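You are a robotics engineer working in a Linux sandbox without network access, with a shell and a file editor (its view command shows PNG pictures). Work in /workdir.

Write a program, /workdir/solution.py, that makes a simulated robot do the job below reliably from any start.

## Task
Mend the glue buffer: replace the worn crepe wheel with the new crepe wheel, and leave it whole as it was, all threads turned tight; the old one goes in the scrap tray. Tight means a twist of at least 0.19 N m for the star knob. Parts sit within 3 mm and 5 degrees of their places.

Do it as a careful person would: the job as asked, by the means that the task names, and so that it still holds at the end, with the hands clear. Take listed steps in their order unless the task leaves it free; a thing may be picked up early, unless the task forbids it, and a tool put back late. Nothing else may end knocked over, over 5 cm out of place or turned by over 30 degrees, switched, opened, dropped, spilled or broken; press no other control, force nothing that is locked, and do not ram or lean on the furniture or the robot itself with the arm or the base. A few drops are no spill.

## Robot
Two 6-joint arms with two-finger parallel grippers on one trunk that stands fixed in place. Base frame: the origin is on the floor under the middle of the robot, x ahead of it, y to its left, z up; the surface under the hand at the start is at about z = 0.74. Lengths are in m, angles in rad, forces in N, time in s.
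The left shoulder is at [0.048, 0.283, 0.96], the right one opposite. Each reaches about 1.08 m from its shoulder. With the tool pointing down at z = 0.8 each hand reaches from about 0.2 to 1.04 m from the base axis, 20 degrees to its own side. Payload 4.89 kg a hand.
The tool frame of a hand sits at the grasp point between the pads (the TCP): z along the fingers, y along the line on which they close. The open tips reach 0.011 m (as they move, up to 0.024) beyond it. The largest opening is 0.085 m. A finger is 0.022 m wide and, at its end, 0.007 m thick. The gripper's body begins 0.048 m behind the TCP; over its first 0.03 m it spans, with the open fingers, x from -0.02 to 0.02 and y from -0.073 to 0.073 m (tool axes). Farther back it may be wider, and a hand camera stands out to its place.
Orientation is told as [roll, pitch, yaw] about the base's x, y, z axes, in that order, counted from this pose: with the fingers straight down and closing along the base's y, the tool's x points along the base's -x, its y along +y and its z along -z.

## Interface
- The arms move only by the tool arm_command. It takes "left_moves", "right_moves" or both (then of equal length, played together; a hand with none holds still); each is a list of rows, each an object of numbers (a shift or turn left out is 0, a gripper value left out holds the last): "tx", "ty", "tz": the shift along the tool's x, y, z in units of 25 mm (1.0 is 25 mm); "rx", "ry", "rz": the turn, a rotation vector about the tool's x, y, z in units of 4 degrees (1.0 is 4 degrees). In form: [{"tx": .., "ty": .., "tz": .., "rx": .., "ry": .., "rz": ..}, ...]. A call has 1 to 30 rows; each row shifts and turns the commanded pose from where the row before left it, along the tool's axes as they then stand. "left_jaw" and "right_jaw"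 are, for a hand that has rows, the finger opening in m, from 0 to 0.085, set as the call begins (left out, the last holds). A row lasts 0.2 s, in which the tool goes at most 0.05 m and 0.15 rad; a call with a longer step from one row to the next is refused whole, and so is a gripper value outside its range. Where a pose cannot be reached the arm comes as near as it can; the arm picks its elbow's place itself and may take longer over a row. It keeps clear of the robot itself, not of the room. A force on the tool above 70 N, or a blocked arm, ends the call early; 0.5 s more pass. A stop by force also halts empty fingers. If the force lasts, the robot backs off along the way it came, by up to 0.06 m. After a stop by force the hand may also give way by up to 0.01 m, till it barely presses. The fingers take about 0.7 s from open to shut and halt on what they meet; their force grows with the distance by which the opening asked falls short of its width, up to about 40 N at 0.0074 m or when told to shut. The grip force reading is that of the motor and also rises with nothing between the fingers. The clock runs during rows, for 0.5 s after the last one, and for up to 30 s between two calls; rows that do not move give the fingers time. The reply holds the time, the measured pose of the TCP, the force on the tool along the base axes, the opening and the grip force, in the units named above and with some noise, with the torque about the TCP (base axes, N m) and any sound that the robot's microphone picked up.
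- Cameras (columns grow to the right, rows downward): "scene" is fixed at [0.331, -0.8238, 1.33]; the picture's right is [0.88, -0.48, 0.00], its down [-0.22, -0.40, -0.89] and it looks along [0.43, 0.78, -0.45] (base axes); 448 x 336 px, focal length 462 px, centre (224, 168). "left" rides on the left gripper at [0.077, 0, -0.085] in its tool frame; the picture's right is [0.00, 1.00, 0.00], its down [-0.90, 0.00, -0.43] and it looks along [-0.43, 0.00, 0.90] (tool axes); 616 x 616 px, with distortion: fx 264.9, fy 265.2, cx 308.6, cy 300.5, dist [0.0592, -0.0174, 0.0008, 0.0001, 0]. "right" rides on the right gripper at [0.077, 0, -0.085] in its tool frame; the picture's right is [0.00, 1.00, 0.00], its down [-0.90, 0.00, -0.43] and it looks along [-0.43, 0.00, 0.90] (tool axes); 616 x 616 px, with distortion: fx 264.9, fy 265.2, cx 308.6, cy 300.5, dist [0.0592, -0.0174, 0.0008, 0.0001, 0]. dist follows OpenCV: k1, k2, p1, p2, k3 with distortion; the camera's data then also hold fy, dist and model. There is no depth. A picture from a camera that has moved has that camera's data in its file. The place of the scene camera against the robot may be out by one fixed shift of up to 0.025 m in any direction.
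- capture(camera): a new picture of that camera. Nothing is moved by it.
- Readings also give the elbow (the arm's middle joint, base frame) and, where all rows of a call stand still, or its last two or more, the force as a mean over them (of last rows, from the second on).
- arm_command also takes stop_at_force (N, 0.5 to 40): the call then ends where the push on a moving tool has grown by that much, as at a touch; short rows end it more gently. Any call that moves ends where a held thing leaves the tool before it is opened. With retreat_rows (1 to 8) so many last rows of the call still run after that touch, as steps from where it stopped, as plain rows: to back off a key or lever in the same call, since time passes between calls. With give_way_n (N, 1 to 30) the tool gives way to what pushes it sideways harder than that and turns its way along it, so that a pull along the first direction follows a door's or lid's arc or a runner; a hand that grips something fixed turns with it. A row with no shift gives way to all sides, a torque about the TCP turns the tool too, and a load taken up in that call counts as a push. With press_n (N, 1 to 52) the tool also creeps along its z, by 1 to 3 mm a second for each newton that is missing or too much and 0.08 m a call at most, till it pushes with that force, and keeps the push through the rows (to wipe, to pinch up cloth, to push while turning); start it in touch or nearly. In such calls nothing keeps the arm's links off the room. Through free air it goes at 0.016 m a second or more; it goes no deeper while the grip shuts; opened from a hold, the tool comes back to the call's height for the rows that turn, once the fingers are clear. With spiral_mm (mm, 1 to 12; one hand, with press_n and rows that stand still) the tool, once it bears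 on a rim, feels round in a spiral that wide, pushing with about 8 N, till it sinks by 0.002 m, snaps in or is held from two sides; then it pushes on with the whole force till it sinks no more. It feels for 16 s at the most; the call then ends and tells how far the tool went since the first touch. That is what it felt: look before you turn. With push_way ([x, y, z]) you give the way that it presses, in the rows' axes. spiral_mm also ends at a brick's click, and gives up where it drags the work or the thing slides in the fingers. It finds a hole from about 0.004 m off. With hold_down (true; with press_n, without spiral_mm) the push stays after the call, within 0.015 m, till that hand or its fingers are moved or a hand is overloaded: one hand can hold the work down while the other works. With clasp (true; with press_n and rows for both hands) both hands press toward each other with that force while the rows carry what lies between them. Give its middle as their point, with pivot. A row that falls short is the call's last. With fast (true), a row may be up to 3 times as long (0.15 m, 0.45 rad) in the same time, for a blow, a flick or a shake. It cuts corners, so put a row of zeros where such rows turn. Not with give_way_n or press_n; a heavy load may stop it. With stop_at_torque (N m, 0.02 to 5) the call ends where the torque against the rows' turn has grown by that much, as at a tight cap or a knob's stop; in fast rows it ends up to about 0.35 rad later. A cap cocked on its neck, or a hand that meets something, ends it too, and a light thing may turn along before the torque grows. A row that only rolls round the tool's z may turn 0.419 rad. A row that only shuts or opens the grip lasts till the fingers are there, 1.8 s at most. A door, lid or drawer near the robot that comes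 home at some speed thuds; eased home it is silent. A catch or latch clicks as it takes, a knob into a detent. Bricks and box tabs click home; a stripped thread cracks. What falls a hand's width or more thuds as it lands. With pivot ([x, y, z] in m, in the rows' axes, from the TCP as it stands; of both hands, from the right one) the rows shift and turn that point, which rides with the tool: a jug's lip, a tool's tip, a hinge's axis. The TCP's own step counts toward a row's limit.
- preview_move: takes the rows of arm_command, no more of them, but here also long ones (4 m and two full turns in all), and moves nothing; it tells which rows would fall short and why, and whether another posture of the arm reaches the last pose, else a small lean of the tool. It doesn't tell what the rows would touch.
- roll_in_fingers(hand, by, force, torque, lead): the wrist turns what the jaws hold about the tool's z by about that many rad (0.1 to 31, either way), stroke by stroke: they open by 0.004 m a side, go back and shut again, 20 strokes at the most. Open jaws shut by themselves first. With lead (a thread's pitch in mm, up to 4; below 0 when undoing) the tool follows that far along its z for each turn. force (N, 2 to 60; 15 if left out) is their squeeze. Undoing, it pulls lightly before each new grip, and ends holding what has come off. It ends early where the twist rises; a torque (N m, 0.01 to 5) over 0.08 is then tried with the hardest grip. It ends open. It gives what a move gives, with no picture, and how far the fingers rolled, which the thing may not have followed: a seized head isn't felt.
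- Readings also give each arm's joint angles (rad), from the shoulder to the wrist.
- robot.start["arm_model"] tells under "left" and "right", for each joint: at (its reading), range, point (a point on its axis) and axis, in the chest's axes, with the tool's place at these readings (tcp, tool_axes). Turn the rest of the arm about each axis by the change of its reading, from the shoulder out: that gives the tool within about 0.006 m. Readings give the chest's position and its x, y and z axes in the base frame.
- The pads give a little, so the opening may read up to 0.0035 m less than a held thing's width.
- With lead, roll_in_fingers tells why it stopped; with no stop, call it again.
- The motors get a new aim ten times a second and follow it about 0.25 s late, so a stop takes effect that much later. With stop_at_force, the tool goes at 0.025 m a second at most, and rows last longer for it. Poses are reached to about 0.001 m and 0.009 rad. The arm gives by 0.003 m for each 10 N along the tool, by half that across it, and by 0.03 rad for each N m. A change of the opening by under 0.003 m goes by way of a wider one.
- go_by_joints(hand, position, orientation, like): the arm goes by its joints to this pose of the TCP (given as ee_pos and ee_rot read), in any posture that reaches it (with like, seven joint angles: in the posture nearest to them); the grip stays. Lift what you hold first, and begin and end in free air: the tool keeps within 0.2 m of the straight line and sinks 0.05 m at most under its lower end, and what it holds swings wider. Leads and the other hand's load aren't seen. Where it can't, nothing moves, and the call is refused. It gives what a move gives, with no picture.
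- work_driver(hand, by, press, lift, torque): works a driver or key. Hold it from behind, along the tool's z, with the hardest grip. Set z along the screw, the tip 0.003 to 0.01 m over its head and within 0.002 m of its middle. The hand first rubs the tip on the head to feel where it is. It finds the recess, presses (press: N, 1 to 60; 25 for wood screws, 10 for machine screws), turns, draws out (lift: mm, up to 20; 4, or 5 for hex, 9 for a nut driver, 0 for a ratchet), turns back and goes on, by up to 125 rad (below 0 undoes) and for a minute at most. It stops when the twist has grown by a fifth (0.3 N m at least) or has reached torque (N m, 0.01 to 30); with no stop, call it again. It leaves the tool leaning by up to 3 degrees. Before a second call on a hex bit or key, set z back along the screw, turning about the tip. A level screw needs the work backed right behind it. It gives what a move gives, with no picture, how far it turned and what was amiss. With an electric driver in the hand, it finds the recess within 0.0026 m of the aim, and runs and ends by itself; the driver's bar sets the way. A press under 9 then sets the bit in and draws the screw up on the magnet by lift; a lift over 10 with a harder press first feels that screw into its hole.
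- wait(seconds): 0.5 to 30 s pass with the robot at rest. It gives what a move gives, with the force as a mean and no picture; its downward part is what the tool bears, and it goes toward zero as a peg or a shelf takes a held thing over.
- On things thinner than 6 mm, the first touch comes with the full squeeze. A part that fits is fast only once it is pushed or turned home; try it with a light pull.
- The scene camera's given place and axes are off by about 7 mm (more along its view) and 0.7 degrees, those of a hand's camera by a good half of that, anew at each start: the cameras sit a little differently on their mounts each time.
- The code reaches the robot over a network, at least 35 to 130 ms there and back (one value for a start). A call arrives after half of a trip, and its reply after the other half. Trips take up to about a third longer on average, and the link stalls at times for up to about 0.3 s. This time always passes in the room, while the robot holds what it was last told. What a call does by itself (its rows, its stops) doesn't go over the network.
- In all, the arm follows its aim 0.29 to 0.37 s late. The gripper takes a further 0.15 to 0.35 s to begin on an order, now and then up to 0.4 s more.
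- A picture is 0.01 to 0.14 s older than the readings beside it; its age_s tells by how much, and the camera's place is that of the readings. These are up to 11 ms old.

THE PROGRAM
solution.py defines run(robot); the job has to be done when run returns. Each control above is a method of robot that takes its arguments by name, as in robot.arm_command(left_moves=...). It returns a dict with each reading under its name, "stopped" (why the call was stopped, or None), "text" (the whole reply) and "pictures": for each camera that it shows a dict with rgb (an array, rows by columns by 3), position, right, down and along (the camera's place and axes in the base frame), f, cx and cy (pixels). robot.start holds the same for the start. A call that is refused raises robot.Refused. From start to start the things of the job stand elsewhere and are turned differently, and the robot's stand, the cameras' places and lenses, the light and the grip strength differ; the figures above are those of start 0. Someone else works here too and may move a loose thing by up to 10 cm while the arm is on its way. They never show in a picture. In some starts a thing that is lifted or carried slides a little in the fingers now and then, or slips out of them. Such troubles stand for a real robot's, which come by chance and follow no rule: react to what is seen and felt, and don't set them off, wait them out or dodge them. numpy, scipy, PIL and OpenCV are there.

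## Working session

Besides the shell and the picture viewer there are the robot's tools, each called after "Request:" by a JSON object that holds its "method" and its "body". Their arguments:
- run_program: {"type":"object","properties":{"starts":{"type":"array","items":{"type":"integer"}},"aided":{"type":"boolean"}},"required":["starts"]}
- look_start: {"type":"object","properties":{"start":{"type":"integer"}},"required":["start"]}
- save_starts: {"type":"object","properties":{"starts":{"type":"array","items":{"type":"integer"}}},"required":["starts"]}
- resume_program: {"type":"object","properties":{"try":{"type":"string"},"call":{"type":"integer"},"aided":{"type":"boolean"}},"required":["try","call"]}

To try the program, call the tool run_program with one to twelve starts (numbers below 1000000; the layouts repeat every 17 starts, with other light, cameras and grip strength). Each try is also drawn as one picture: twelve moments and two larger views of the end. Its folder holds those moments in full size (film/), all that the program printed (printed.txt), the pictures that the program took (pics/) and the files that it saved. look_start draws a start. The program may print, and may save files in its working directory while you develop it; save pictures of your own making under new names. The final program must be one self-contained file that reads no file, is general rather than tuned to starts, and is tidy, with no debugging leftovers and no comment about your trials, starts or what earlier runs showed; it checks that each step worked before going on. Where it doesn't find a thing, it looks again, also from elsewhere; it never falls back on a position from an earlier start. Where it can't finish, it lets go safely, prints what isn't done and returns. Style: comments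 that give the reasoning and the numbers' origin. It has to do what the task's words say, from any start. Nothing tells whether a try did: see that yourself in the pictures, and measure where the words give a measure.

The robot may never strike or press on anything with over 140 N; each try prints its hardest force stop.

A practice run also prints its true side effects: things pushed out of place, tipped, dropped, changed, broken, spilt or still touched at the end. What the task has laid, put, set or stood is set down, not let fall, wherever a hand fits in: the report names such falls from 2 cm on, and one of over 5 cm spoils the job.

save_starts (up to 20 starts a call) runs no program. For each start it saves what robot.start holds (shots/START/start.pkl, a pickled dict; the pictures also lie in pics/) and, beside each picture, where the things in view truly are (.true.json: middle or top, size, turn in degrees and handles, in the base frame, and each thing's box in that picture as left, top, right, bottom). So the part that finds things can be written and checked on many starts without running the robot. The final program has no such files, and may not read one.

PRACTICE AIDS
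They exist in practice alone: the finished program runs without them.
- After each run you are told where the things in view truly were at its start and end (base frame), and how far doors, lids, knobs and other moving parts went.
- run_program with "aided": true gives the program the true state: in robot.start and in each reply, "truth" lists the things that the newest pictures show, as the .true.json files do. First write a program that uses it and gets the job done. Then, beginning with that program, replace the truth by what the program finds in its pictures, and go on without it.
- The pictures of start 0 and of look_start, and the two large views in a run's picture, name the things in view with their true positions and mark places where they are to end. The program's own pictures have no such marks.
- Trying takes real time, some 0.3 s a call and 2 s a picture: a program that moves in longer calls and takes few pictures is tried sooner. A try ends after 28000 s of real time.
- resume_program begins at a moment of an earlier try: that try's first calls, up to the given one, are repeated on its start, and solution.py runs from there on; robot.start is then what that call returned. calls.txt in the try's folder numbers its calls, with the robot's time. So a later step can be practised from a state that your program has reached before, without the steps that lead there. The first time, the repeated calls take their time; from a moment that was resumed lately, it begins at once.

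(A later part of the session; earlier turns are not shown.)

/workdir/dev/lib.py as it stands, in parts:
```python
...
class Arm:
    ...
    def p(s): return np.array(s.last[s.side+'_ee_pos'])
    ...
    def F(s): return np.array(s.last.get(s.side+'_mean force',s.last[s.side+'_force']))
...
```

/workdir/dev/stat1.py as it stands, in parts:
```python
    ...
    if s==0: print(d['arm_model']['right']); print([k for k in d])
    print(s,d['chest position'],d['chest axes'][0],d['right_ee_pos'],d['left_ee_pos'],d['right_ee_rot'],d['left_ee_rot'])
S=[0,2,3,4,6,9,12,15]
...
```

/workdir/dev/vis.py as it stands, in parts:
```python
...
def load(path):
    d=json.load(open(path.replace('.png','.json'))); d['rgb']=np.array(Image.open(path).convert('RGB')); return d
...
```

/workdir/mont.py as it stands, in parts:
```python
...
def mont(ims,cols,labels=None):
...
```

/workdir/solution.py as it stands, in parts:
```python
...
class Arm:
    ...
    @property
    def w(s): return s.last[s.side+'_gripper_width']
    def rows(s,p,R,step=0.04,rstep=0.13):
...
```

View /workdir/a.png

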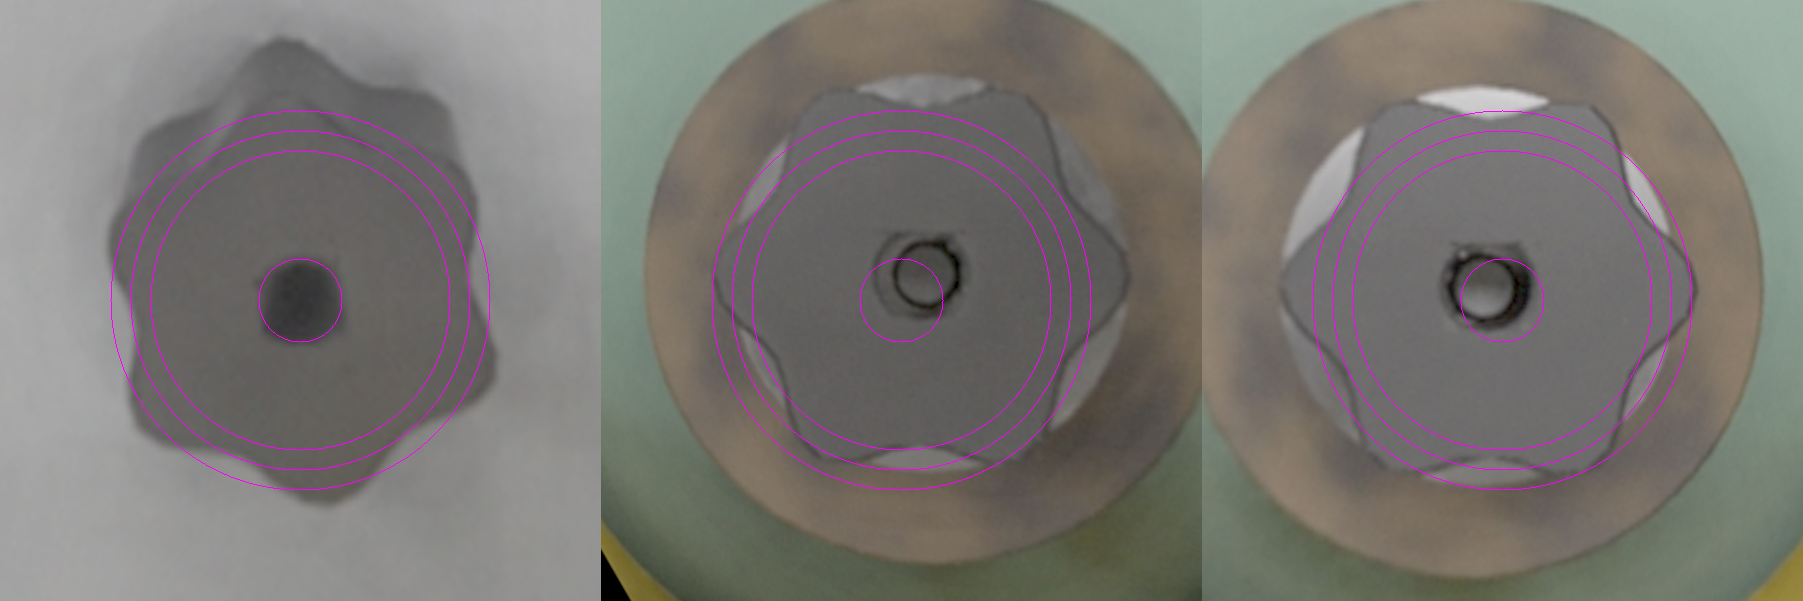

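```bash
mkdir -p /workdir/src && cd /workdir && cat > src/1_geometry.py <<'E'
"""Change the crepe wheel of the glue buffer.

The right hand unscrews the star knob, lifts off flange and worn wheel, fits the new
wheel, puts the flange back and screws the knob tight. The scrap tray is beyond its
reach, so the left hand takes the worn wheel from the table to the tray.

Everything is located with the hand cameras, by fitting the outlines of the parts to the
edges in the pictures. Lengths are in m, angles in rad, forces in N.
"""
from dataclasses import dataclass

import cv2
import numpy as np
from scipy.optimize import least_squares
from scipy.spatial.transform import Rotation

UP = np.array([0.0, 0.0, 1.0])
FINGERS_DOWN = np.diag([-1.0, 1.0, -1.0])  # tool axes at roll = pitch = yaw = 0
TABLE_GUESS = 0.74  # from the robot's data sheet; the calibration measures it


class Trouble(Exception):
    """A step did not work."""


class Dropped(Trouble):
    """The part is no longer between the fingers."""


def wrap(angle, period=2 * np.pi):
    return (angle + period / 2) % period - period / 2


def turn_by(vector):
    return Rotation.from_rotvec(vector).as_matrix()


def heading(yaw):
    return np.array([np.cos(yaw), np.sin(yaw), 0.0])


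def pointing_down(yaw, lean=0.0):
    """Tool axes; a lean tips the fingers forward, and the camera's view with them."""
    return turn_by(yaw * UP) @ turn_by([0.0, -lean, 0.0]) @ FINGERS_DOWN


def yaw_of(axes):
    return np.arctan2(axes[1, 0] - axes[0, 1], axes[0, 0] + axes[1, 1])


def at_height(point, z):
    return np.array([point[0], point[1], z])


def apart(a, b):
    """Distance as seen from above."""
    return np.hypot(a[0] - b[0], a[1] - b[1])


def tip_reach(opening):
    """How far the finger tips stand out beyond the TCP.

    They swing on links of 57 mm: 11 mm when open, 24 mm near shut (data sheet).
    """
    return np.sqrt(0.0571**2 - (opening / 2 - 0.0054) ** 2) - 0.0324


@dataclass
class Pose:
    """Middle of a part's foot, and the part's axes."""

    foot: np.ndarray
    axes: np.ndarray

    @classmethod
    def upright(cls, foot, yaw=0.0):
        return cls(np.array(foot, float), turn_by(yaw * UP))

    def moved(self, step):
        return Pose(self.foot + step[:3], turn_by(step[3:6]) @ self.axes)

    @property
    def yaw(self):
        return yaw_of(self.axes)

    @property
    def tilt(self):
        return np.arccos(np.clip(self.axes[2, 2], -1, 1))


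# ---------------------------------------------------------------- shapes of the parts


def circle(radius, lobes=0, swing=0.0):
    angle = np.linspace(0, 2 * np.pi, 24 if radius < 0.006 else 72, endpoint=False)
    radii = radius + swing * np.cos(lobes * angle)
    return radii[:, None] * np.c_[np.cos(angle), np.sin(angle)]


def rectangle(length, width, per_side):
    """Points on the four sides, leaving out the corners, where no edge is straight."""
    along = np.linspace(-0.35, 0.35, per_side)
    half = np.full(per_side, 0.5)
    sides = [(half, along), (-along, half), (-half, -along), (along, -half)]
    return np.concatenate([np.c_[x * length, y * width] for x, y in sides])


class Shape:
    """Drums (profile, bottom, top) on one axis, and flat marks (profile, height)."""

    def __init__(self, drums, marks=(), screens=()):
        self.drums, self.marks = drums, marks
        # What can hide an edge: (radius, bottom, top).
        self.solids = [(np.hypot(*p.T).max(), z0, z1) for p, z0, z1 in drums] + list(screens)
        self.height = max([top for _, _, top in drums] + [z for _, z in marks])

    def outline(self, eye):
        """Points and directions of the edges that show from eye, in the part's axes."""
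        rims = [(p, z1, k, False) for k, (p, _, z1) in enumerate(self.drums)]
        rims += [(p, z0, k, True) for k, (p, z0, _) in enumerate(self.drums)]
        rims += [(p, z, None, False) for p, z in self.marks]
        points, tangents = [], []
        for profile, z, owner, is_bottom in rims:
            ahead = np.roll(profile, -1, axis=0) - profile
            behind = np.roll(ahead, 1, axis=0)
            # Beside the gap at a rectangle's corner, the shorter step gives the direction.
            ratio = np.hypot(*ahead.T)[:, None] / np.hypot(*behind.T)[:, None]
            tangent = ahead * (ratio < 1.4) + behind * (ratio > 1 / 1.4)
            tangent /= np.hypot(*tangent.T)[:, None]
            sight = eye[:2] - profile
            shows = np.ones(len(profile), bool)
            if is_bottom:  # only where the wall faces the camera and is 2 mm wide or more
                facing = tangent[:, 1] * sight[:, 0] - tangent[:, 0] * sight[:, 1]
                shows = facing * (self.drums[owner][2] - z) > 0.002 * (eye[2] - z)
            for k, (radius, z0, z1) in enumerate(self.solids):
                if k != owner and z1 > z + 1e-4:
                    nearest = -(profile * sight).sum(1) / (sight**2).sum(1)
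                    t = np.clip(nearest, max(z0 - z, 0) / (eye[2] - z), (z1 - z) / (eye[2] - z))
                    shows &= np.hypot(*(profile + t[:, None] * sight).T) > radius + 0.0005
            points.append(np.c_[profile, np.full(len(profile), z)][shows])
            tangents.append(np.c_[tangent, np.zeros(len(profile))][shows])
        return np.concatenate(points), np.concatenate(tangents)


# Sizes were measured on the parts; heights count from each part's foot.
RIM, HUB = (circle(0.042), 0.0, 0.026), (circle(0.019), 0.026, 0.040)
BORE = (rectangle(0.0146, 0.0146, 8), 0.040)
STAR = circle(0.0188, lobes=6, swing=0.0018)
WHEEL = Shape([RIM, HUB], [BORE])
ROUND_WHEEL = Shape([RIM, HUB])
FLANGE = Shape([(circle(0.024), 0.0, 0.012)], [(circle(0.0045), 0.012)])
KNOB = Shape([(STAR, 0.008, 0.024)], [(circle(0.0042), 0.024)])
STUD = (0.004, 0.038, 0.066)
WHEEL_ON_SPINDLE = Shape([RIM, HUB], [BORE], [STUD])
WHOLE_STACK = Shape([RIM, (STAR, 0.060, 0.076)], [(circle(0.0042), 0.076)], [(0.024, 0.040, 0.052)])
TRAY = Shape([], [(rectangle(0.150, 0.140, 20), 0.035)])
E
cat > src/2_vision.py <<'E'


# ---------------------------------------------------------------- pictures

# Hues as (ln red/green, ln blue/green, tolerance), with the grey table as white.
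GREEN = (-0.29, -0.18, 0.12)
YELLOW = (0.21, -0.76, 0.22)
BROWN = (0.16, -0.21, 0.14)
ORANGE = (0.68, -0.88, 0.30)
GREY = (0.0, 0.0, 0.12)


class Camera:
    """What has been learnt about a hand camera: its white, and how it sits on its mount."""

    def __init__(self):
        self.white = None
        self.mount = np.zeros(6)  # shift and turn, in the camera's axes


class View:
    """One picture of a hand camera."""

    def __init__(self, picture, camera, tcp, tool_axes, opening):
        self.camera = camera
        self.rgb = cv2.GaussianBlur(np.asarray(picture["rgb"], np.float32), (0, 0), 0.6)
        self.given_place = np.array(picture["position"], float)
        axes = np.array([picture["right"], picture["down"], picture["along"]], float)
        self.given_axes = Rotation.from_matrix(axes).as_matrix()
        self.focal = np.array([picture["f"], picture.get("fy", picture["f"])])
        self.centre = np.array([picture["cx"], picture["cy"]])
        self.dist = picture.get("dist", np.zeros(5))
        # The upper half of a camera's first picture is mostly table.
        if camera.white is None:
            camera.white = np.median(self.rgb[: len(self.rgb) // 2].reshape(-1, 3), axis=0)
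        self.clear = self._clear_of_gripper(tcp, tool_axes, opening)

    def _clear_of_gripper(self, tcp, tool_axes, opening):
        mask = np.zeros(self.rgb.shape[:2], np.uint8)
        mask[4 : int(0.74 * len(mask)), 4:-4] = 1  # the gripper's body fills the last quarter
        inner, tip = opening / 2 - 0.001, tip_reach(opening) + 0.002
        corners = [(x, y, tip) for x in (-0.013, 0.013) for y in (inner, inner + 0.011)]
        corners += [(x, y, -0.05) for x in (-0.02, 0.02) for y in (inner - 0.003, 0.09)]
        for side in (1, -1):
            finger = self.project(tcp + (np.array(corners) * [1, side, 1]) @ tool_axes.T)
            cv2.fillConvexPoly(mask, cv2.convexHull(finger.astype(np.int32)), 0)
        return mask

    def place(self, mount=None):
        mount = self.camera.mount if mount is None else mount
        return self.given_place + mount[:3] @ self.given_axes

    def project(self, points, mount=None):
        mount = self.camera.mount if mount is None else mount
        q = (points - self.place(mount)) @ (turn_by(mount[3:]) @ self.given_axes).T
        depth = np.maximum(q[..., 2], 1e-3)
        # Far outside the picture the lens polynomial would fold back into it.
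        x, y = np.clip(q[..., 0] / depth, -1.5, 1.5), np.clip(q[..., 1] / depth, -1.5, 1.5)
        k1, k2, p1, p2, k3 = self.dist
        r2 = x * x + y * y
        gain = 1 + r2 * (k1 + r2 * (k2 + r2 * k3))
        u = x * gain + 2 * p1 * x * y + p2 * (r2 + 2 * x * x)
        v = y * gain + 2 * p2 * x * y + p1 * (r2 + 2 * y * y)
        return np.stack([u, v], -1) * self.focal + self.centre

    def sample(self, pixels):
        return cv2.remap(self.rgb, pixels.astype(np.float32), None, cv2.INTER_CUBIC)

    def shows(self, pixels):
        return cv2.remap(self.clear, pixels.astype(np.float32), None, cv2.INTER_NEAREST) > 0


class Plan:
    """A picture redrawn as seen from straight above, for things at one height."""

    def __init__(self, view, middle, half, z, cell):
        steps = np.arange(-half, half + cell / 2, cell)
        x, y = np.meshgrid(middle[0] + steps, middle[1] + steps, indexing="ij")
        self.cell = cell
        self.points = np.dstack([x, y, np.full_like(x, z)])
        pixels = view.project(self.points)
        self.seen = view.shows(pixels)
        # The 4 grey levels keep the hues of black pixels from being all noise.
        self.rgb = (np.maximum(view.sample(pixels), 0) + 4) / (view.camera.white + 4)
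        self.light = self.rgb.mean(2)

    def hue(self, hue):
        red, green, blue = np.log(cv2.GaussianBlur(self.rgb, (0, 0), 1.0)).transpose(2, 0, 1)
        return self.seen & (np.hypot(red - green - hue[0], blue - green - hue[1]) < hue[2])

    def dark(self):
        return self.seen & (self.light < 0.5)  # the knob has a third of the table's light

    def slopes(self):
        smooth = cv2.GaussianBlur(self.rgb, (0, 0), 0.8)
        return [slope * self.seen[..., None] for slope in np.gradient(smooth, axis=(0, 1))]

    def _around(self, radius):
        for angle in np.linspace(0, 2 * np.pi, 32, endpoint=False):
            way = heading(angle)[:2]
            yield way, np.float32([[1, 0, -way[1] * radius / self.cell], [0, 1, -way[0] * radius / self.cell]])

    def share(self, mask, radius):
        """For each cell: how much of a circle round it lies in the mask."""
        mask = mask.astype(np.float32)
        return np.mean([cv2.warpAffine(mask, shift, mask.shape) for _, shift in self._around(radius)], 0)

    def roundness(self, radius):
        """For each cell: how much of a circle round it runs along an edge."""
        along_x, along_y = self.slopes()
        total = np.zeros(self.seen.shape, np.float32)
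        for (x, y), shift in self._around(radius):
            across = np.abs(x * along_x + y * along_y).max(2)
            along = np.abs(x * along_y - y * along_x).max(2)
            # A step of 10 % in light counts in full, so that no single bold edge wins.
            edge = np.clip((across - 1.5 * along) / 0.03, 0, 1).astype(np.float32)
            total += cv2.warpAffine(edge, shift, edge.shape)
        return total / 32


def edges_near(view, shape, pose, mount, reach):
    """For each showing point of the outline: the edge within reach pixels across it."""
    points, tangents = shape.outline((view.place(mount) - pose.foot) @ pose.axes)
    pixels = view.project(pose.foot + points @ pose.axes.T, mount)
    ahead = view.project(pose.foot + (points + 0.0005 * tangents) @ pose.axes.T, mount) - pixels
    ahead /= np.hypot(*ahead.T)[:, None] + 1e-9
    across = np.c_[ahead[:, 1], -ahead[:, 0]]
    offsets = np.arange(-reach - 1, reach + 1.1, 0.25)
    lines = pixels[:, None] + offsets[:, None] * across[:, None]
    profile = sum(view.sample(lines + side * ahead[:, None]) for side in (-1, 0, 1)) / 3
    slope = np.linalg.norm(profile[:, 4:] - profile[:, :-4], axis=2)  # grey levels per pixel
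    offsets = offsets[2:-2]
    crest = (slope[:, 1:-1] >= slope[:, :-2]) & (slope[:, 1:-1] > slope[:, 2:])
    liking = crest * np.sqrt(slope[:, 1:-1]) * np.exp(-0.5 * (offsets[1:-1] / reach) ** 2)
    best, each = liking.argmax(1) + 1, np.arange(len(points))
    before, peak, after = (slope[each, best + k] for k in (-1, 0, 1))
    offset = offsets[best] + np.clip((after - before) / (8 * (2 * peak - before - after) + 1e-6), -0.25, 0.25)
    # The grain makes slopes of up to 2; from 10 on an edge counts in full.
    weight = np.clip((peak - 2) / 8, 0, 1) * (liking.max(1) > 0)
    keep = view.shows(pixels[:, None])[:, 0]
    return points[keep], (pixels + offset[:, None] * across)[keep], across[keep], weight[keep]


@dataclass
class Fit:
    pose: Pose
    mount: np.ndarray
    matches: list  # for each view, the share of the outline that lies on an edge


# How far a fit may be expected to move a pose: x, y, z, two tilts, yaw.
ON_SURFACE = (0.005, 0.005, 0, 0, 0, 0.2)
UPRIGHT = (0.005, 0.005, 0.005, 0, 0, 0.2)
LOOSE = (0.004, 0.004, 0.003, 0.06, 0.06, 0.2)
MOUNT_SPREAD = (0.005,) * 3 + (0.01,) * 3  # data sheet: about 4 mm and 0.4 degrees


def fit(shape, views, pose, spread, with_mount=False, reaches=(4, 3, 2, 1.5, 1.5)):
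    """Move the shape (and the camera on its mount) till its outline lies on the edges."""
    spread = np.r_[spread, np.array(MOUNT_SPREAD) * with_mount]
    free = np.flatnonzero(spread)

    def unpack(x):
        step = np.zeros(12)
        step[free] = x * spread[free]
        return pose.moved(step), views[0].camera.mount + step[6:]

    def misses(x, edges):
        now, mount = unpack(x)
        return np.concatenate([
            ((view.project(now.foot + points @ now.axes.T, mount) - pixels) * across).sum(1)
            for view, (points, pixels, across, _) in zip(views, edges)])

    x = np.zeros(len(free))
    for reach in reaches:
        edges = [edges_near(view, shape, *unpack(x), reach) for view in views]
        weights = np.concatenate([edge[3] for edge in edges])
        miss = misses(x, edges)
        slopes = np.array([misses(x + 0.01 * unit, edges) - miss for unit in np.eye(len(x))]).T / 0.01
        step = np.zeros(len(x))
        for _ in range(6):  # least squares that lets go of far edges (Cauchy weights)
            heed = weights / (1 + ((miss + slopes @ step) / (reach / 4)) ** 2)
            step = np.linalg.solve(slopes.T @ (slopes * heed[:, None]) + np.eye(len(x)),
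                                   -slopes.T @ (miss * heed) - x)
        x = x + step
    hits = (np.abs(misses(x, edges)) < 0.8) * np.minimum(3 * weights, 1)
    ends = np.cumsum([len(edge[0]) for edge in edges])[:-1]
    # Fewer than 40 points are too little of a part to trust.
    return Fit(*unpack(x), [part.sum() / max(len(part), 40) for part in np.split(hits, ends)])
E
cat > dev/t_cal.py <<'E'
import sys,pickle,time; sys.path.insert(0,'.')
exec(open('src/1_geometry.py').read()+open('src/2_vision.py').read())
from PIL import Image; from mont import mont
np.set_printoptions(precision=2,suppress=True,linewidth=200)
def draw(v,shape,pose,mount=None,z=3,half=75):
    P,_=shape.outline((v.place(mount)-pose.foot)@pose.axes); uv=v.project(pose.foot+P@pose.axes.T,mount)
    c=np.clip(uv.mean(0).astype(int),half,615-half); im=(255*(np.clip(v.rgb*(0.6+0.4*v.clear[...,None]),0,255)/255)**.7).astype(np.uint8)[c[1]-half:c[1]+half,c[0]-half:c[0]+half]
    im=cv2.resize(im,None,fx=z,fy=z,interpolation=cv2.INTER_CUBIC)
    for u in uv: cv2.circle(im,tuple(np.round((u-c+half+.5)*z-.5).astype(int)),1,(255,0,255),-1)
    return im
if __name__=='__main__':
  for s in [0,2,3,4,6,9,12,15]:
    D=pickle.load(open(f'runs/010_start{s}/data.pkl','rb')); cam=Camera()
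    V=[View(d['pic'],cam,d['p'],d['R'],d['w']) for d in D]
    S=np.array([t for t in D[0]['truth'] if t['name']=='worn crepe wheel'][0]['centre'])-[0,0,.02]
    # per-view coarse search
    obs=[]
    for v in V[:8]:
        a=Plan(v,S,.07,S[2]+.076,.001); b=Plan(v,S,.07,S[2]+.026,.001)
        sc=a.share(a.dark()&a.hue(GREY),.010)*b.roundness(.042)*(0.2+a.roundness(.0042))
        i=np.unravel_index(sc.argmax(),sc.shape); obs.append(v.project(a.points[i]))
    f=lambda x:np.r_[np.concatenate([v.project(S+[0,0,.076]+x[6:],x[:6])-o for v,o in zip(V,obs)]),x[:6]/MOUNT_SPREAD]
    r=least_squares(f,np.zeros(9),x_scale=1e-3,loss='soft_l1'); cam.mount=r.x[:6]
    t=time.time(); F=fit(WHOLE_STACK,V[:8],Pose.upright(S+r.x[6:],np.pi/2),UPRIGHT,True,(6,5,4,3,3,2,2,1.5,1.5))
    print(s,'coarse',r.x*1000,'\n   fine',F.mount*1000,(F.pose.foot-S)*1000,np.degrees(F.pose.yaw).round(1),np.array(F.matches),round(time.time()-t,2))
    if s==0: Image.fromarray(mont([draw(v,WHOLE_STACK,F.pose,F.mount,half=90) for v in V[:8]],4)).save('a.png')
E
python dev/t_cal.py
```

```text
0 coarse [  1.03   5.8   -1.24  -0.6  -10.58  -8.99  -1.68   0.54   6.46] 
   fine [  0.18   2.61   5.39  -0.73 -13.39  -4.4 ] [-1.68  0.41  0.84] 90.1 [0.77 0.81 0.77 0.79 0.78 0.75 0.8  0.74] 0.47
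2 coarse [-1.59  3.66 -2.74  3.37  1.77  3.54  0.55  1.28  3.49] 
   fine [-2.17  2.05  0.51  2.01 -0.55 -2.38] [0.25 1.33 0.58] 90.2 [0.85 0.86 0.86 0.83 0.7  0.83 0.79 0.8 ] 0.43
3 coarse [-1.89  3.27 -5.31  1.6   8.2  -3.96 -0.35 -1.99  1.88] 
   fine [-1.81  2.67 -5.55  2.28  8.38 -4.71] [-0.18 -1.6   0.93] 90.1 [0.71 0.78 0.67 0.79 0.83 0.79 0.79 0.69] 0.49
4 coarse [ 1.93  3.88  0.21 -3.47 -2.28 -3.03  1.49  0.86  1.89] 
   fine [ 1.7   3.3   2.08 -3.54 -1.55 -5.06] [1.5  0.62 0.57] 90.2 [0.79 0.86 0.85 0.72 0.77 0.78 0.81 0.78] 0.35
6 coarse [-1.09  1.38 -0.71  0.85  3.64  0.17 -1.31 -0.48  3.18] 
   fine [-0.95 -1.58  2.8   5.14  4.01  2.13] [-1.53 -0.44 -0.42] 90.2 [0.9  0.83 0.81 0.83 0.78 0.82 0.7  0.83] 0.37
9 coarse [ 0.6   1.61 -2.78  4.93 -5.33 -3.55  0.25 -1.65  1.34] 
   fine [ 0.31  0.28 -1.48  7.6  -4.46 -6.74] [ 0.46 -1.82 -0.2 ] 89.9 [0.79 0.83 0.7  0.79 0.75 0.83 0.75 0.81] 0.35
12 coarse [-0.18  2.1  -4.17  2.45  1.91  3.57  0.41  0.65  0.84] 
   fine [ 0.    1.98 -5.75  3.98  1.51  3.63] [1.01 0.89 0.65] 90.2 [0.83 0.88 0.81 0.81 0.89 0.83 0.9  0.75] 0.38
15 coarse [ 0.24  5.3  -8.73  5.95  1.39  2.06 -0.45  0.49  1.88] 
   fine [-0.18  3.74 -5.54  7.06 -0.95  2.62] [-1.17  0.52  0.06] 90.0 [0.83 0.85 0.87 0.85 0.73 0.83 0.8  0.82] 0.35
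```

View /workdir/a.png

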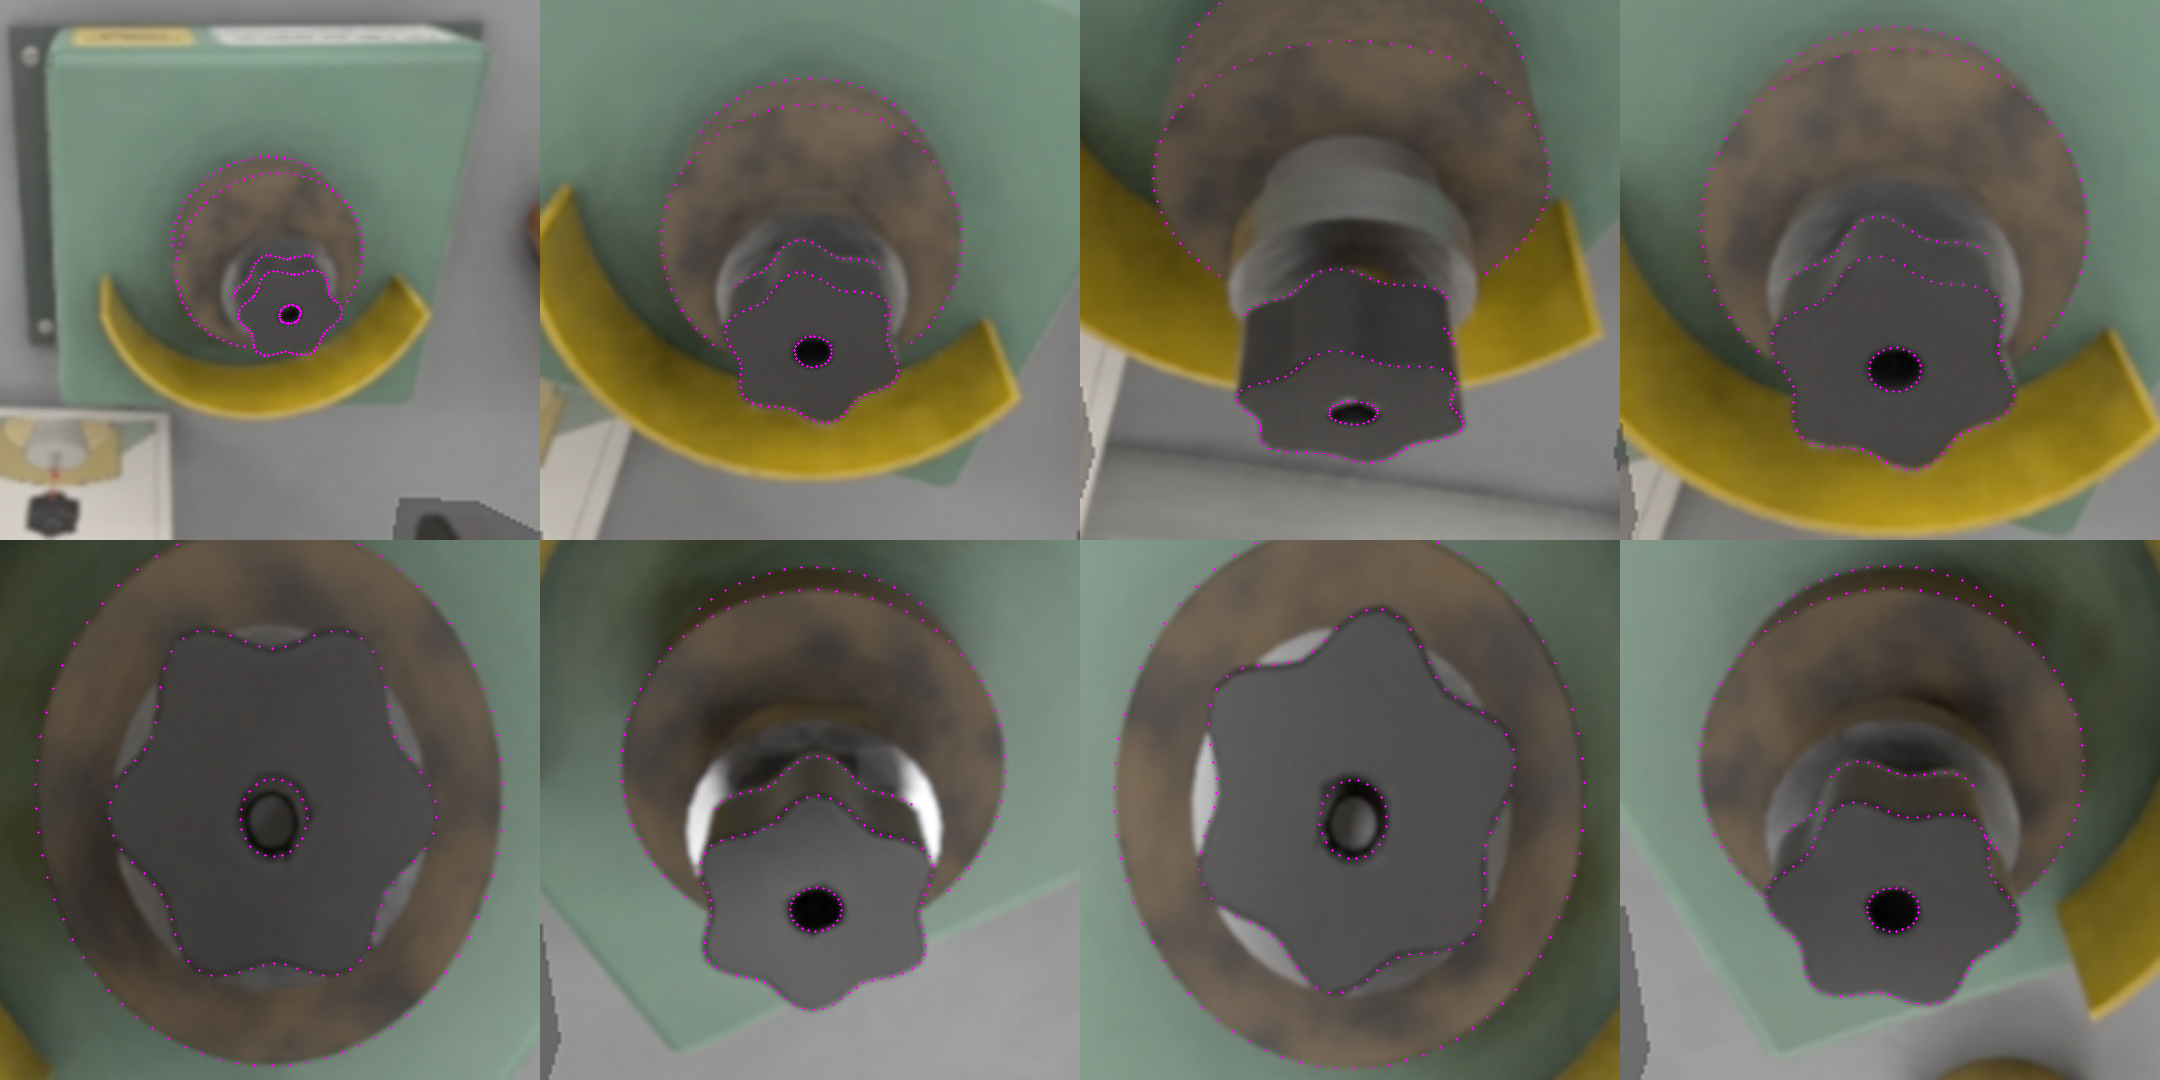

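```bash
cd /workdir && cat > src/3_parts.py <<'E'


# ---------------------------------------------------------------- telling the parts apart
# Each likeness gets plan(height above the foot) and rates every cell from 0 to 1.


def like_wheel(hue):
    def likeness(plan):
        crepe, hub = plan(0.026), plan(0.040)
        return crepe.share(crepe.hue(hue), 0.034) * hub.roundness(0.019) * hub.share(hub.hue(GREY), 0.014)

    return likeness


def like_flange(plan):
    top = plan(0.012)
    steel = top.share(top.hue(GREY), 0.013)
    return steel * np.sqrt(top.roundness(0.024) * top.roundness(0.0045))


def like_knob(plan):
    top = plan(0.024)
    black = top.dark() & top.hue(GREY)
    return top.share(black, 0.012) * top.share(top.seen & ~black, 0.026) * (1 + top.roundness(0.0042)) / 2


def like_stack(plan):
    knob, wheel, housing = plan(0.076), plan(0.026), plan(HOUSING_TOP)
    return (knob.share(knob.dark() & knob.hue(GREY), 0.010) * (0.2 + knob.roundness(0.0042))
            * wheel.roundness(0.042) * (0.5 + housing.share(housing.hue(GREEN), 0.06)))


def like_tray(plan):
    rim = plan(0.035)
    orange = rim.hue(ORANGE)
    return rim.share(orange, 0.03) * rim.share(orange, 0.06) * rim.share(rim.seen & ~orange, 0.11)


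@dataclass(frozen=True)
class Thing:
    name: str
    shape: Shape
    likeness: object
    period: float  # its outline repeats after this turn; 0 if it is round
    width: float = 0.0  # between the fingers
    tips: float = 0.0  # where the finger tips belong, above its foot
    seat: float = 0.0  # where its foot belongs, above the spindle's collar


# The tips stay 2 mm above what lies under the gripped drum, so that the pads cover most of it.
NEW_WHEEL = Thing("new wheel", WHEEL, like_wheel(YELLOW), np.pi / 2, 0.038, 0.028)
WORN_WHEEL = Thing("worn wheel", WHEEL, like_wheel(BROWN), np.pi / 2, 0.038, 0.028)
STEEL_FLANGE = Thing("flange", FLANGE, like_flange, 0.0, 0.048, 0.002, 0.040)
STAR_KNOB = Thing("star knob", KNOB, like_knob, np.pi / 3, 0.037, 0.007, 0.052)
STACK = Thing("spindle", WHOLE_STACK, like_stack, np.pi / 3)
SCRAP_TRAY = Thing("scrap tray", TRAY, like_tray, np.pi)


def candidates(view, thing, middle, half, count=3):
    """The likeliest places of the thing's foot, at the height of middle."""
    cell = 0.001 if half < 0.2 else 0.002
    score = thing.likeness(lambda height: Plan(view, middle, half, middle[2] + height, cell))
    places = []
    for _ in range(count):
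        row, column = np.unravel_index(score.argmax(), score.shape)
        note("      candidate", thing.name, middle + [row * cell - half, column * cell - half, 0], score.max())  # dev
        if score[row, column] < 0.1:
            break
        places.append(middle + [row * cell - half, column * cell - half, 0])
        cv2.circle(score, (int(column), int(row)), int(0.02 / cell), 0, -1)
    return places


def fit_any_yaw(thing, shape, views, foot, spread, **options):
    """A fit finds the yaw from 8 degrees off, so start it every 15 degrees."""
    yaws = np.arange(0, thing.period - 0.01, np.pi / 12) if thing.period else [0.0]
    fits = [fit(shape, views, Pose.upright(foot, yaw), spread, **options) for yaw in yaws]
    return max(fits, key=lambda found: sum(found.matches))


def locate(view, thing, middle, half):
    """Pose of the thing standing upright within half of middle, or None."""
    fits = [fit_any_yaw(thing, thing.shape, [view], foot, ON_SURFACE)
            for foot in candidates(view, thing, middle, half)]
    note("    locate", thing.name, [(f.pose.foot, f.matches) for f in fits])  # dev
    good = [found.pose for found in fits if found.matches[0] > GOOD_MATCH]
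    return good[0] if good else None
E
cat > src/4_hand.py <<'E'


# ---------------------------------------------------------------- a hand


class Hand:
    """One arm with its gripper and camera, moved by poses in the base frame."""

    def __init__(self, robot, side):
        self.robot, self.side = robot, side
        self.reply = robot.start
        self.camera = Camera()
        self.base = np.add(robot.start["chest position"], robot.start["arm_model"][side]["point"][0])
        self.held = None  # the thing in the fingers
        self.grasp = None  # its pose in the tool's axes
        self.forget_aim()

    def reading(self, name):
        return self.reply[f"{self.side}_{name}"]

    @property
    def tcp(self):
        return np.array(self.reading("ee_pos"))

    @property
    def axes(self):
        return Rotation.from_euler("xyz", self.reading("ee_rot")).as_matrix() @ FINGERS_DOWN

    @property
    def opening(self):
        return self.reading("gripper_width")

    @property
    def held_pose(self):
        return Pose(self.tcp + self.axes @ self.grasp.foot, self.axes @ self.grasp.axes)

    def azimuth(self, point):
        """The yaw at which the wrist is in the middle of its range over this point."""
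        x, y = point[:2] - self.base[:2]
        offset = np.arcsin(0.133 / np.hypot(x, y))  # the wrist sits 0.133 m inside the arm's plane
        return np.arctan2(y, x) + (offset if self.side == "left" else -offset)

    def forget_aim(self):
        """Rows count from the commanded pose, which a stop or a grip sets anew."""
        self.aim, self.aim_axes, self.doubt = self.tcp, self.axes, 1.0

    def _learn_aim(self, travel):
        # The tool stops anywhere within 1 mm of its aim, so a reading only hints at the aim.
        # doubt is the estimate's variance over a reading's; 0.1 m of travel adds one.
        self.doubt += 0.05 + (travel / 0.1) ** 2
        gain = self.doubt / (1 + self.doubt)
        self.doubt = gain
        self.aim = self.aim + gain * (self.tcp - self.aim)
        self.aim_axes = turn_by(0.25 * Rotation.from_matrix(self.axes @ self.aim_axes.T).as_rotvec()) @ self.aim_axes

    def play(self, steps, jaw=None, **options):
        """Send steps of (shift, turn) in the tool's axes. Returns why they were stopped, or None."""
        rows = [dict(zip(("tx", "ty", "tz", "rx", "ry", "rz"),
                         map(float, np.r_[np.divide(shift, 0.025), np.degrees(turn) / 4])))
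                for shift, turn in steps]
        if jaw is not None:
            options[f"{self.side}_jaw"] = jaw
        self.reply = self.robot.arm_command(**{f"{self.side}_moves": rows}, **options)
        before = self.aim
        for shift, turn in steps:
            self.aim, self.aim_axes = self.aim + self.aim_axes @ shift, self.aim_axes @ turn_by(turn)
        travel = np.linalg.norm(self.aim - before)
        note_call(self, len(steps), jaw, options)  # dev
        if self.reply["stopped"] or "press_n" in options or jaw == 0:
            self.forget_aim()
        elif travel > 0.001:
            self._learn_aim(travel)
        # The pads give by up to 3.5 mm; any narrower, and there is nothing between them.
        if self.held and self.opening < self.held.width - 0.007:
            lost, self.held = self.held, None
            raise Dropped(f"the {lost.name} slipped out of the fingers")
        return self.reply["stopped"]

    def _steps_to(self, point, axes, stride):
        """A straight path whose yaw keeps off the gap in the wrist's range."""
        ends = []
        for place, frame in ((self.aim, self.aim_axes), (point, axes)):
            middle = self.azimuth(place)
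            yaw = middle + wrap(yaw_of(frame @ FINGERS_DOWN) - middle)
            lean = Rotation.from_matrix(turn_by(-yaw * UP) @ frame @ FINGERS_DOWN).as_rotvec()
            ends.append(np.r_[place, yaw, lean])
        change = ends[1] - ends[0]
        swing = abs(change[3]) + np.linalg.norm(change[4:])
        count = int(max(np.linalg.norm(change[:3]) / stride, swing / 0.14)) + 1  # a row may turn 0.15
        path = np.linspace(*ends, count + 1)
        frames = [turn_by(at[3] * UP) @ turn_by(at[4:]) @ FINGERS_DOWN for at in path]
        return [(change[:3] / count @ a, Rotation.from_matrix(a.T @ b).as_rotvec())
                for a, b in zip(frames, frames[1:])]

    def _run(self, steps, jaw=None, **options):
        for first in range(0, len(steps), 30):  # a call takes 30 rows
            stopped = self.play(steps[first : first + 30], jaw, **options)
            if stopped:
                return stopped
        return None

    def move(self, point, axes=None, jaw=None, rest=0):
        """Move through free air."""
        axes = self.aim_axes if axes is None else axes
        for _ in range(3):
            stopped = self._run(self._steps_to(point, axes, 0.03) + [STILL] * rest, jaw)
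            if not stopped and np.linalg.norm(self.tcp - point) < 0.01:
                return
            if stopped:
                break
            self.forget_aim()
        raise Trouble(f"the {self.side} hand did not get where it should ({stopped or 'out of reach'})")

    def feel(self, point, force, axes=None, stride=0.004):
        """Move slowly till the push has grown by force. Returns whether it met something."""
        axes = self.aim_axes if axes is None else axes
        return bool(self._run(self._steps_to(point, axes, stride), stop_at_force=force))

    def roll(self, angle, sink=0.0, stride=0.4, **options):
        """Turn about the fingers' axis (above 0 is clockwise from above), sinking evenly."""
        count = int(abs(angle) / stride) + 1
        return self.play([(UP * sink / count, UP * angle / count)] * count, **options)

    def grip(self, thing, pose):
        """Shut on the thing at this pose. Returns whether something of its width is there."""
        self.play([STILL], jaw=0)
        if abs(self.opening - thing.width) > 0.0045:
            return False
        self.held = thing
        self.note_grasp(pose)
        self.grasp.foot[1] = 0  # the fingers have centred it
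        return True

    def note_grasp(self, pose):
        self.grasp = Pose((pose.foot - self.tcp) @ self.axes, self.axes.T @ pose.axes)

    def release(self):
        opening, self.held = self.opening + 0.016, None
        self.play([STILL], jaw=min(opening, OPEN))

    def tool_for(self, pose):
        """Where the tool must be for the held thing to have this pose."""
        axes = pose.axes @ self.grasp.axes.T
        return pose.foot - axes @ self.grasp.foot, axes

    def look(self):
        picture = self.robot.capture(camera=self.side)["pictures"][self.side]
        return View(picture, self.camera, self.tcp, self.axes, self.opening)

    def look_from(self, point, axes=None, jaw=None):
        self.move(point, axes, jaw, rest=2)  # the arm lags 0.37 s, and the picture 0.14 s more
        return self.look()
E
cat > src/5_job.py <<'E'


# ---------------------------------------------------------------- the job

# Stances for calibrating a camera on a target, as (yaw from the arm's azimuth, height over
# the target, step along the heading, lean). Opposite yaws part the camera's shift from the
# target's place; different heights and leans part the camera's turn from its shift.
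CALIBRATION_STANCES = [(0, 0.09, -0.02, 0.1), (0, 0.035, -0.03, 0.35), (0, 0.035, 0, 0),
                       (1.75, 0.04, 0.06, 0), (2.4, 0.035, 0, 0),
                       (-1.75, 0.04, 0.06, 0), (-2.4, 0.035, 0, 0)]

# Places from which a hand's camera overlooks the bench, 0.39 m above it.
LOOKOUTS = {"right": [(0.64, -0.12), (0.52, -0.30), (0.52, 0.02), (0.72, -0.28), (0.40, -0.12)],
            "left": [(0.64, 0.20), (0.52, 0.05), (0.70, 0.36), (0.48, 0.32), (0.45, -0.08)]}


class WheelChange:
    def __init__(self, robot):
        self.right, self.left = Hand(robot, "right"), Hand(robot, "left")
        self.table = TABLE_GUESS
        self.spindle = None  # middle of the collar, on which the wheel sits
        self.shaft_yaw = None
        self.last_seen = {}  # thing: where its foot was

    # ------------------------------------------------------------ getting about

    def clear_height(self, hand):
        """TCP height at which fingers and load pass 15 mm above the knob's place."""
        below = -hand.held_pose.foot[2] + hand.tcp[2] if hand.held else 0.024
        return self.table + COLLAR + WHOLE_STACK.height + 0.015 + below

    def travel(self, hand, point, axes, jaw=None):
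        """Up, across and down, so that nothing is swept off the bench."""
        if apart(hand.tcp, point) > 0.02:
            level = self.clear_height(hand)
            if hand.tcp[2] < level - 0.005:
                hand.move(at_height(hand.aim, level))
            if point[2] < level - 0.005:
                hand.move(at_height(point, level), axes, jaw)
        hand.move(point, axes, jaw, rest=2)

    def look_from(self, hand, point, axes, jaw=None):
        self.travel(hand, point, axes, jaw)
        return hand.look()

    def park(self, hand):
        spot = np.array([0.40, hand.base[1], self.table + 0.38])
        self.travel(hand, spot, pointing_down(0), None if hand.held else OPEN)

    def overlook(self, hand):
        """Pictures of the whole bench, from one lookout after the other."""
        for x, y in LOOKOUTS[hand.side]:
            yield self.look_from(hand, np.array([x, y, self.table + 0.39]), pointing_down(0, 0.1), OPEN)

    def roomy_yaw(self, hand, point):
        """The yaw that keeps fingers and camera farthest from the buffer and the other parts."""
        def room(yaw):
            ahead, side = heading(yaw), heading(yaw + np.pi / 2)
            corners = [point + 0.06 * side, point - 0.06 * side, point - 0.09 * ahead]
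            gaps = [apart(c, self.spindle) - BUFFER_RADIUS for c in corners]
            gaps += [apart(c, foot) - 0.03 for c in corners[:2] for foot in self.last_seen.values()
                     if apart(foot, point) > 0.03]
            return min(min(gaps), 0.03)

        turns = np.radians(np.arange(-90, 91, 15))
        return hand.azimuth(point) + max(turns, key=lambda t: room(hand.azimuth(point) + t) - 0.003 * abs(t))

    # ------------------------------------------------------------ finding things

    def calibrate(self, hand, thing, foot):
        """Find how the camera sits on its mount, from views round a thing. Returns its pose, or None."""
        top = UP * thing.shape.height
        views, pixels = [], []
        for turn, height, step, lean in CALIBRATION_STANCES:
            yaw = hand.azimuth(foot) + turn
            view = hand.look_from(foot + top + height * UP + step * heading(yaw), pointing_down(yaw, lean), OPEN)
            for place in candidates(view, thing, foot, 0.07, count=1):
                views.append(view)
                pixels.append(view.project(place + top))
        hand.move(foot + top + 0.06 * UP, pointing_down(hand.azimuth(foot)))
        if len(views) < 5:
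            return None

        def misses(x):
            seen = [view.project(foot + top + x[6:], x[:6]) for view in views]
            return np.r_[np.ravel(np.subtract(seen, pixels)), x[:6] / MOUNT_SPREAD]

        rough = least_squares(misses, np.zeros(9), x_scale=1e-3, loss="soft_l1").x
        hand.camera.mount = rough[:6]
        found = fit_any_yaw(thing, thing.shape, views, foot + rough[6:], UPRIGHT,
                            with_mount=True, reaches=(6, 5, 4, 3, 3, 2, 2, 1.5, 1.5))
        note("calibrated", hand.side, found.mount * 1000, found.pose.foot, found.matches)  # dev
        if min(found.matches) < GOOD_MATCH:
            hand.camera.mount = np.zeros(6)
            return None
        hand.camera.mount = found.mount
        return found.pose

    def find_spindle(self):
        hand = self.right
        for view in self.overlook(hand):
            for foot in candidates(view, STACK, np.array([0.7, -0.05, self.table + COLLAR]), 0.3, count=1):
                self.travel(hand, foot + 0.2 * UP, pointing_down(hand.azimuth(foot)))
                pose = self.calibrate(hand, STACK, foot)
                if pose:
                    self.spindle, self.table = pose.foot, pose.foot[2] - COLLAR
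                    return
        raise Trouble("the buffer's spindle was not found")

    def sight(self, hand, thing):
        """Places where the thing may be: first near its last one, then anywhere on the bench."""
        if thing in self.last_seen:
            near = at_height(self.last_seen[thing], self.table)
            view = self.look_from(hand, near + 0.23 * UP, pointing_down(hand.azimuth(near)), OPEN)
            yield from candidates(view, thing, near, 0.15, count=2)
        for view in self.overlook(hand):
            middle = at_height(hand.tcp, self.table)
            yield from candidates(view, thing, middle, 0.35, count=2)

    def find(self, hand, thing):
        """Pose of a loose part, seen from just above it; the hand stays there."""
        for foot in self.sight(hand, thing):
            # Look again after every approach: someone may move the part meanwhile.
            for _ in range(4):
                hover = foot + (thing.shape.height + 0.04) * UP
                view = self.look_from(hand, hover, pointing_down(self.roomy_yaw(hand, foot)), OPEN)
                pose = locate(view, thing, foot, 0.05) or locate(view, thing, foot, 0.13)
                if pose is None:
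                    break
                self.last_seen[thing] = pose.foot
                if apart(pose.foot, foot) < 0.015:
                    return pose
                foot = pose.foot
        raise Trouble(f"the {thing.name} was not found")

    def free_spot(self, hand, wish):
        """A bare place on the table near wish, with room for the hand."""
        view = self.look_from(hand, wish + 0.33 * UP, pointing_down(0), OPEN)
        plan = Plan(view, wish, 0.3, self.table, 0.002)
        edges = np.hypot(*plan.slopes()).max(2) > 0.03
        bare = plan.hue(GREY) & (plan.light > 0.6) & ~edges
        room = cv2.distanceTransform(np.pad(bare, 1).astype(np.uint8), cv2.DIST_L2, 5)[1:-1, 1:-1] * plan.cell
        for foot in self.last_seen.values():  # the steel flange hardly shows on the table
            room = np.minimum(room, np.linalg.norm(plan.points - foot, axis=2) - 0.03)
        merit = 5 * np.minimum(room, 0.09) - np.linalg.norm(plan.points - wish, axis=2)
        best = np.unravel_index(merit.argmax(), merit.shape)
        note("free spot", plan.points[best], room[best])  # dev
        if room[best] < 0.055:
            raise Trouble("there is no free place on the table")
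        return plan.points[best]

    def check_grasp(self, hand):
        """See how the part sits in the fingers now; it may have slid."""
        thing, view = hand.held, hand.look()
        expected = hand.held_pose
        found = fit(thing.shape, [view], expected, LOOSE, reaches=(6, 4, 3, 2, 1.5, 1.5))
        note("in hand", thing.name, (found.pose.foot - expected.foot) @ hand.axes * 1000, np.degrees(Rotation.from_matrix(found.pose.axes @ expected.axes.T).as_rotvec() @ hand.axes), found.matches)  # dev
        if found.matches[0] < GOOD_MATCH:
            raise Trouble(f"the {thing.name} sits badly in the fingers")
        hand.note_grasp(found.pose)

    # ------------------------------------------------------------ picking and placing

    def take_hold(self, hand, thing, pose, yaw):
        """Come down round the part and shut the fingers on it."""
        axes = pointing_down(yaw)
        jaw = min(thing.width + 0.02, OPEN)
        point = pose.foot + (thing.tips + tip_reach(thing.width)) * UP
        self.travel(hand, pose.foot + (thing.shape.height + 0.028) * UP, axes, jaw)
        if hand.feel(point, 8, axes) or not hand.grip(thing, pose):
            hand.release()
            hand.move(hand.aim + 0.04 * UP)
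            raise Trouble(f"the fingers missed the {thing.name}")

    def pick_up(self, hand, thing):
        pose = self.find(hand, thing)
        self.take_hold(hand, thing, pose, yaw_of(hand.aim_axes @ FINGERS_DOWN))
        hand.move(hand.aim + 0.02 * UP)

    def level_pose(self, hand, foot, tool_yaw):
        """The held part upright at foot, turned so that the tool has about this yaw."""
        return Pose.upright(foot, tool_yaw + yaw_of(FINGERS_DOWN @ hand.grasp.axes))

    def set_down(self, hand, foot):
        """Stand the held part on a surface, letting go only once it touches."""
        thing, yaw = hand.held, self.roomy_yaw(hand, foot)
        self.travel(hand, *hand.tool_for(self.level_pose(hand, foot + 0.045 * UP, yaw)))
        self.check_grasp(hand)
        hand.move(*hand.tool_for(self.level_pose(hand, foot + 0.012 * UP, yaw)))
        point, axes = hand.tool_for(self.level_pose(hand, foot - 0.008 * UP, yaw))
        touched = hand.feel(point, 3, axes, stride=0.002)
        note("set down", thing.name, touched, (hand.held_pose.foot - foot) * 1000)  # dev
        if not touched or hand.held_pose.foot[2] > foot[2] + 0.006:
            raise Trouble(f"the {thing.name} met no level ground")
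        self.last_seen[thing] = at_height(hand.held_pose.foot, foot[2])
        hand.release()
        hand.move(hand.aim + 0.04 * UP)

    # ------------------------------------------------------------ work at the spindle

    def seat(self, thing):
        return self.spindle + thing.seat * UP

    def view_of_spindle(self, step=0.0):
        yaw = self.right.azimuth(self.spindle)
        point = self.spindle + 0.11 * UP + step * heading(yaw)
        return self.look_from(self.right, point, pointing_down(yaw), OPEN)

    def grip_knob(self, height, turn):
        """Grip the knob, height above its seat, with the wrist turned from its middle."""
        hand = self.right
        yaw = hand.azimuth(self.spindle) + turn
        if hand.held:
            hand.release()
        now = hand.azimuth(self.spindle) + wrap(yaw_of(hand.aim_axes @ FINGERS_DOWN) - hand.azimuth(self.spindle))
        hand.roll(now - yaw)
        foot = self.seat(STAR_KNOB) + height * UP
        hand.move(foot + (STAR_KNOB.tips + tip_reach(STAR_KNOB.width)) * UP, pointing_down(yaw))
        if not hand.grip(STAR_KNOB, Pose.upright(foot)):
            raise Trouble("the fingers missed the star knob")

    def knob_is_free(self):
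        """Pull by 4 mm: a thread holds the hand back (13 N), a free knob follows."""
        hand = self.right
        before = hand.tcp[2]
        hand.play([(-0.004 * UP, np.zeros(3)), STILL, STILL])
        free = hand.tcp[2] - before > 0.002
        hand.play([(0.004 * UP, np.zeros(3))])
        hand.forget_aim()
        return free

    def unscrew_knob(self):
        hand = self.right
        pose = Pose.upright(self.seat(STAR_KNOB))
        self.take_hold(hand, STAR_KNOB, pose, hand.azimuth(self.spindle) - STROKE / 2)
        height = 0.0
        for _ in range(14):
            hand.roll(-STROKE, -PITCH * STROKE / (2 * np.pi))
            height = min(height + PITCH * STROKE / (2 * np.pi), THREAD_LENGTH)
            if height > THREAD_LENGTH / 2 and self.knob_is_free():
                return
            self.grip_knob(height, -STROKE / 2)
        raise Trouble("the star knob does not come off")

    def lift_off(self):
        """Draw the held part straight up till it is clear of the stud."""
        hand = self.right
        rise = self.spindle[2] + STUD_TOP + 0.008 - hand.held_pose.foot[2]
        for _ in range(4):
            goal = at_height(hand.aim, hand.aim[2] + rise)
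            if not hand.feel(goal, 15, stride=0.005):
                return
            rise = goal[2] - hand.aim[2]
        raise Trouble(f"the {hand.held.name} sticks on the spindle")

    def take_off(self, thing, wish):
        hand = self.right
        spot = self.free_spot(hand, wish)
        if thing is STAR_KNOB:
            self.unscrew_knob()
        else:
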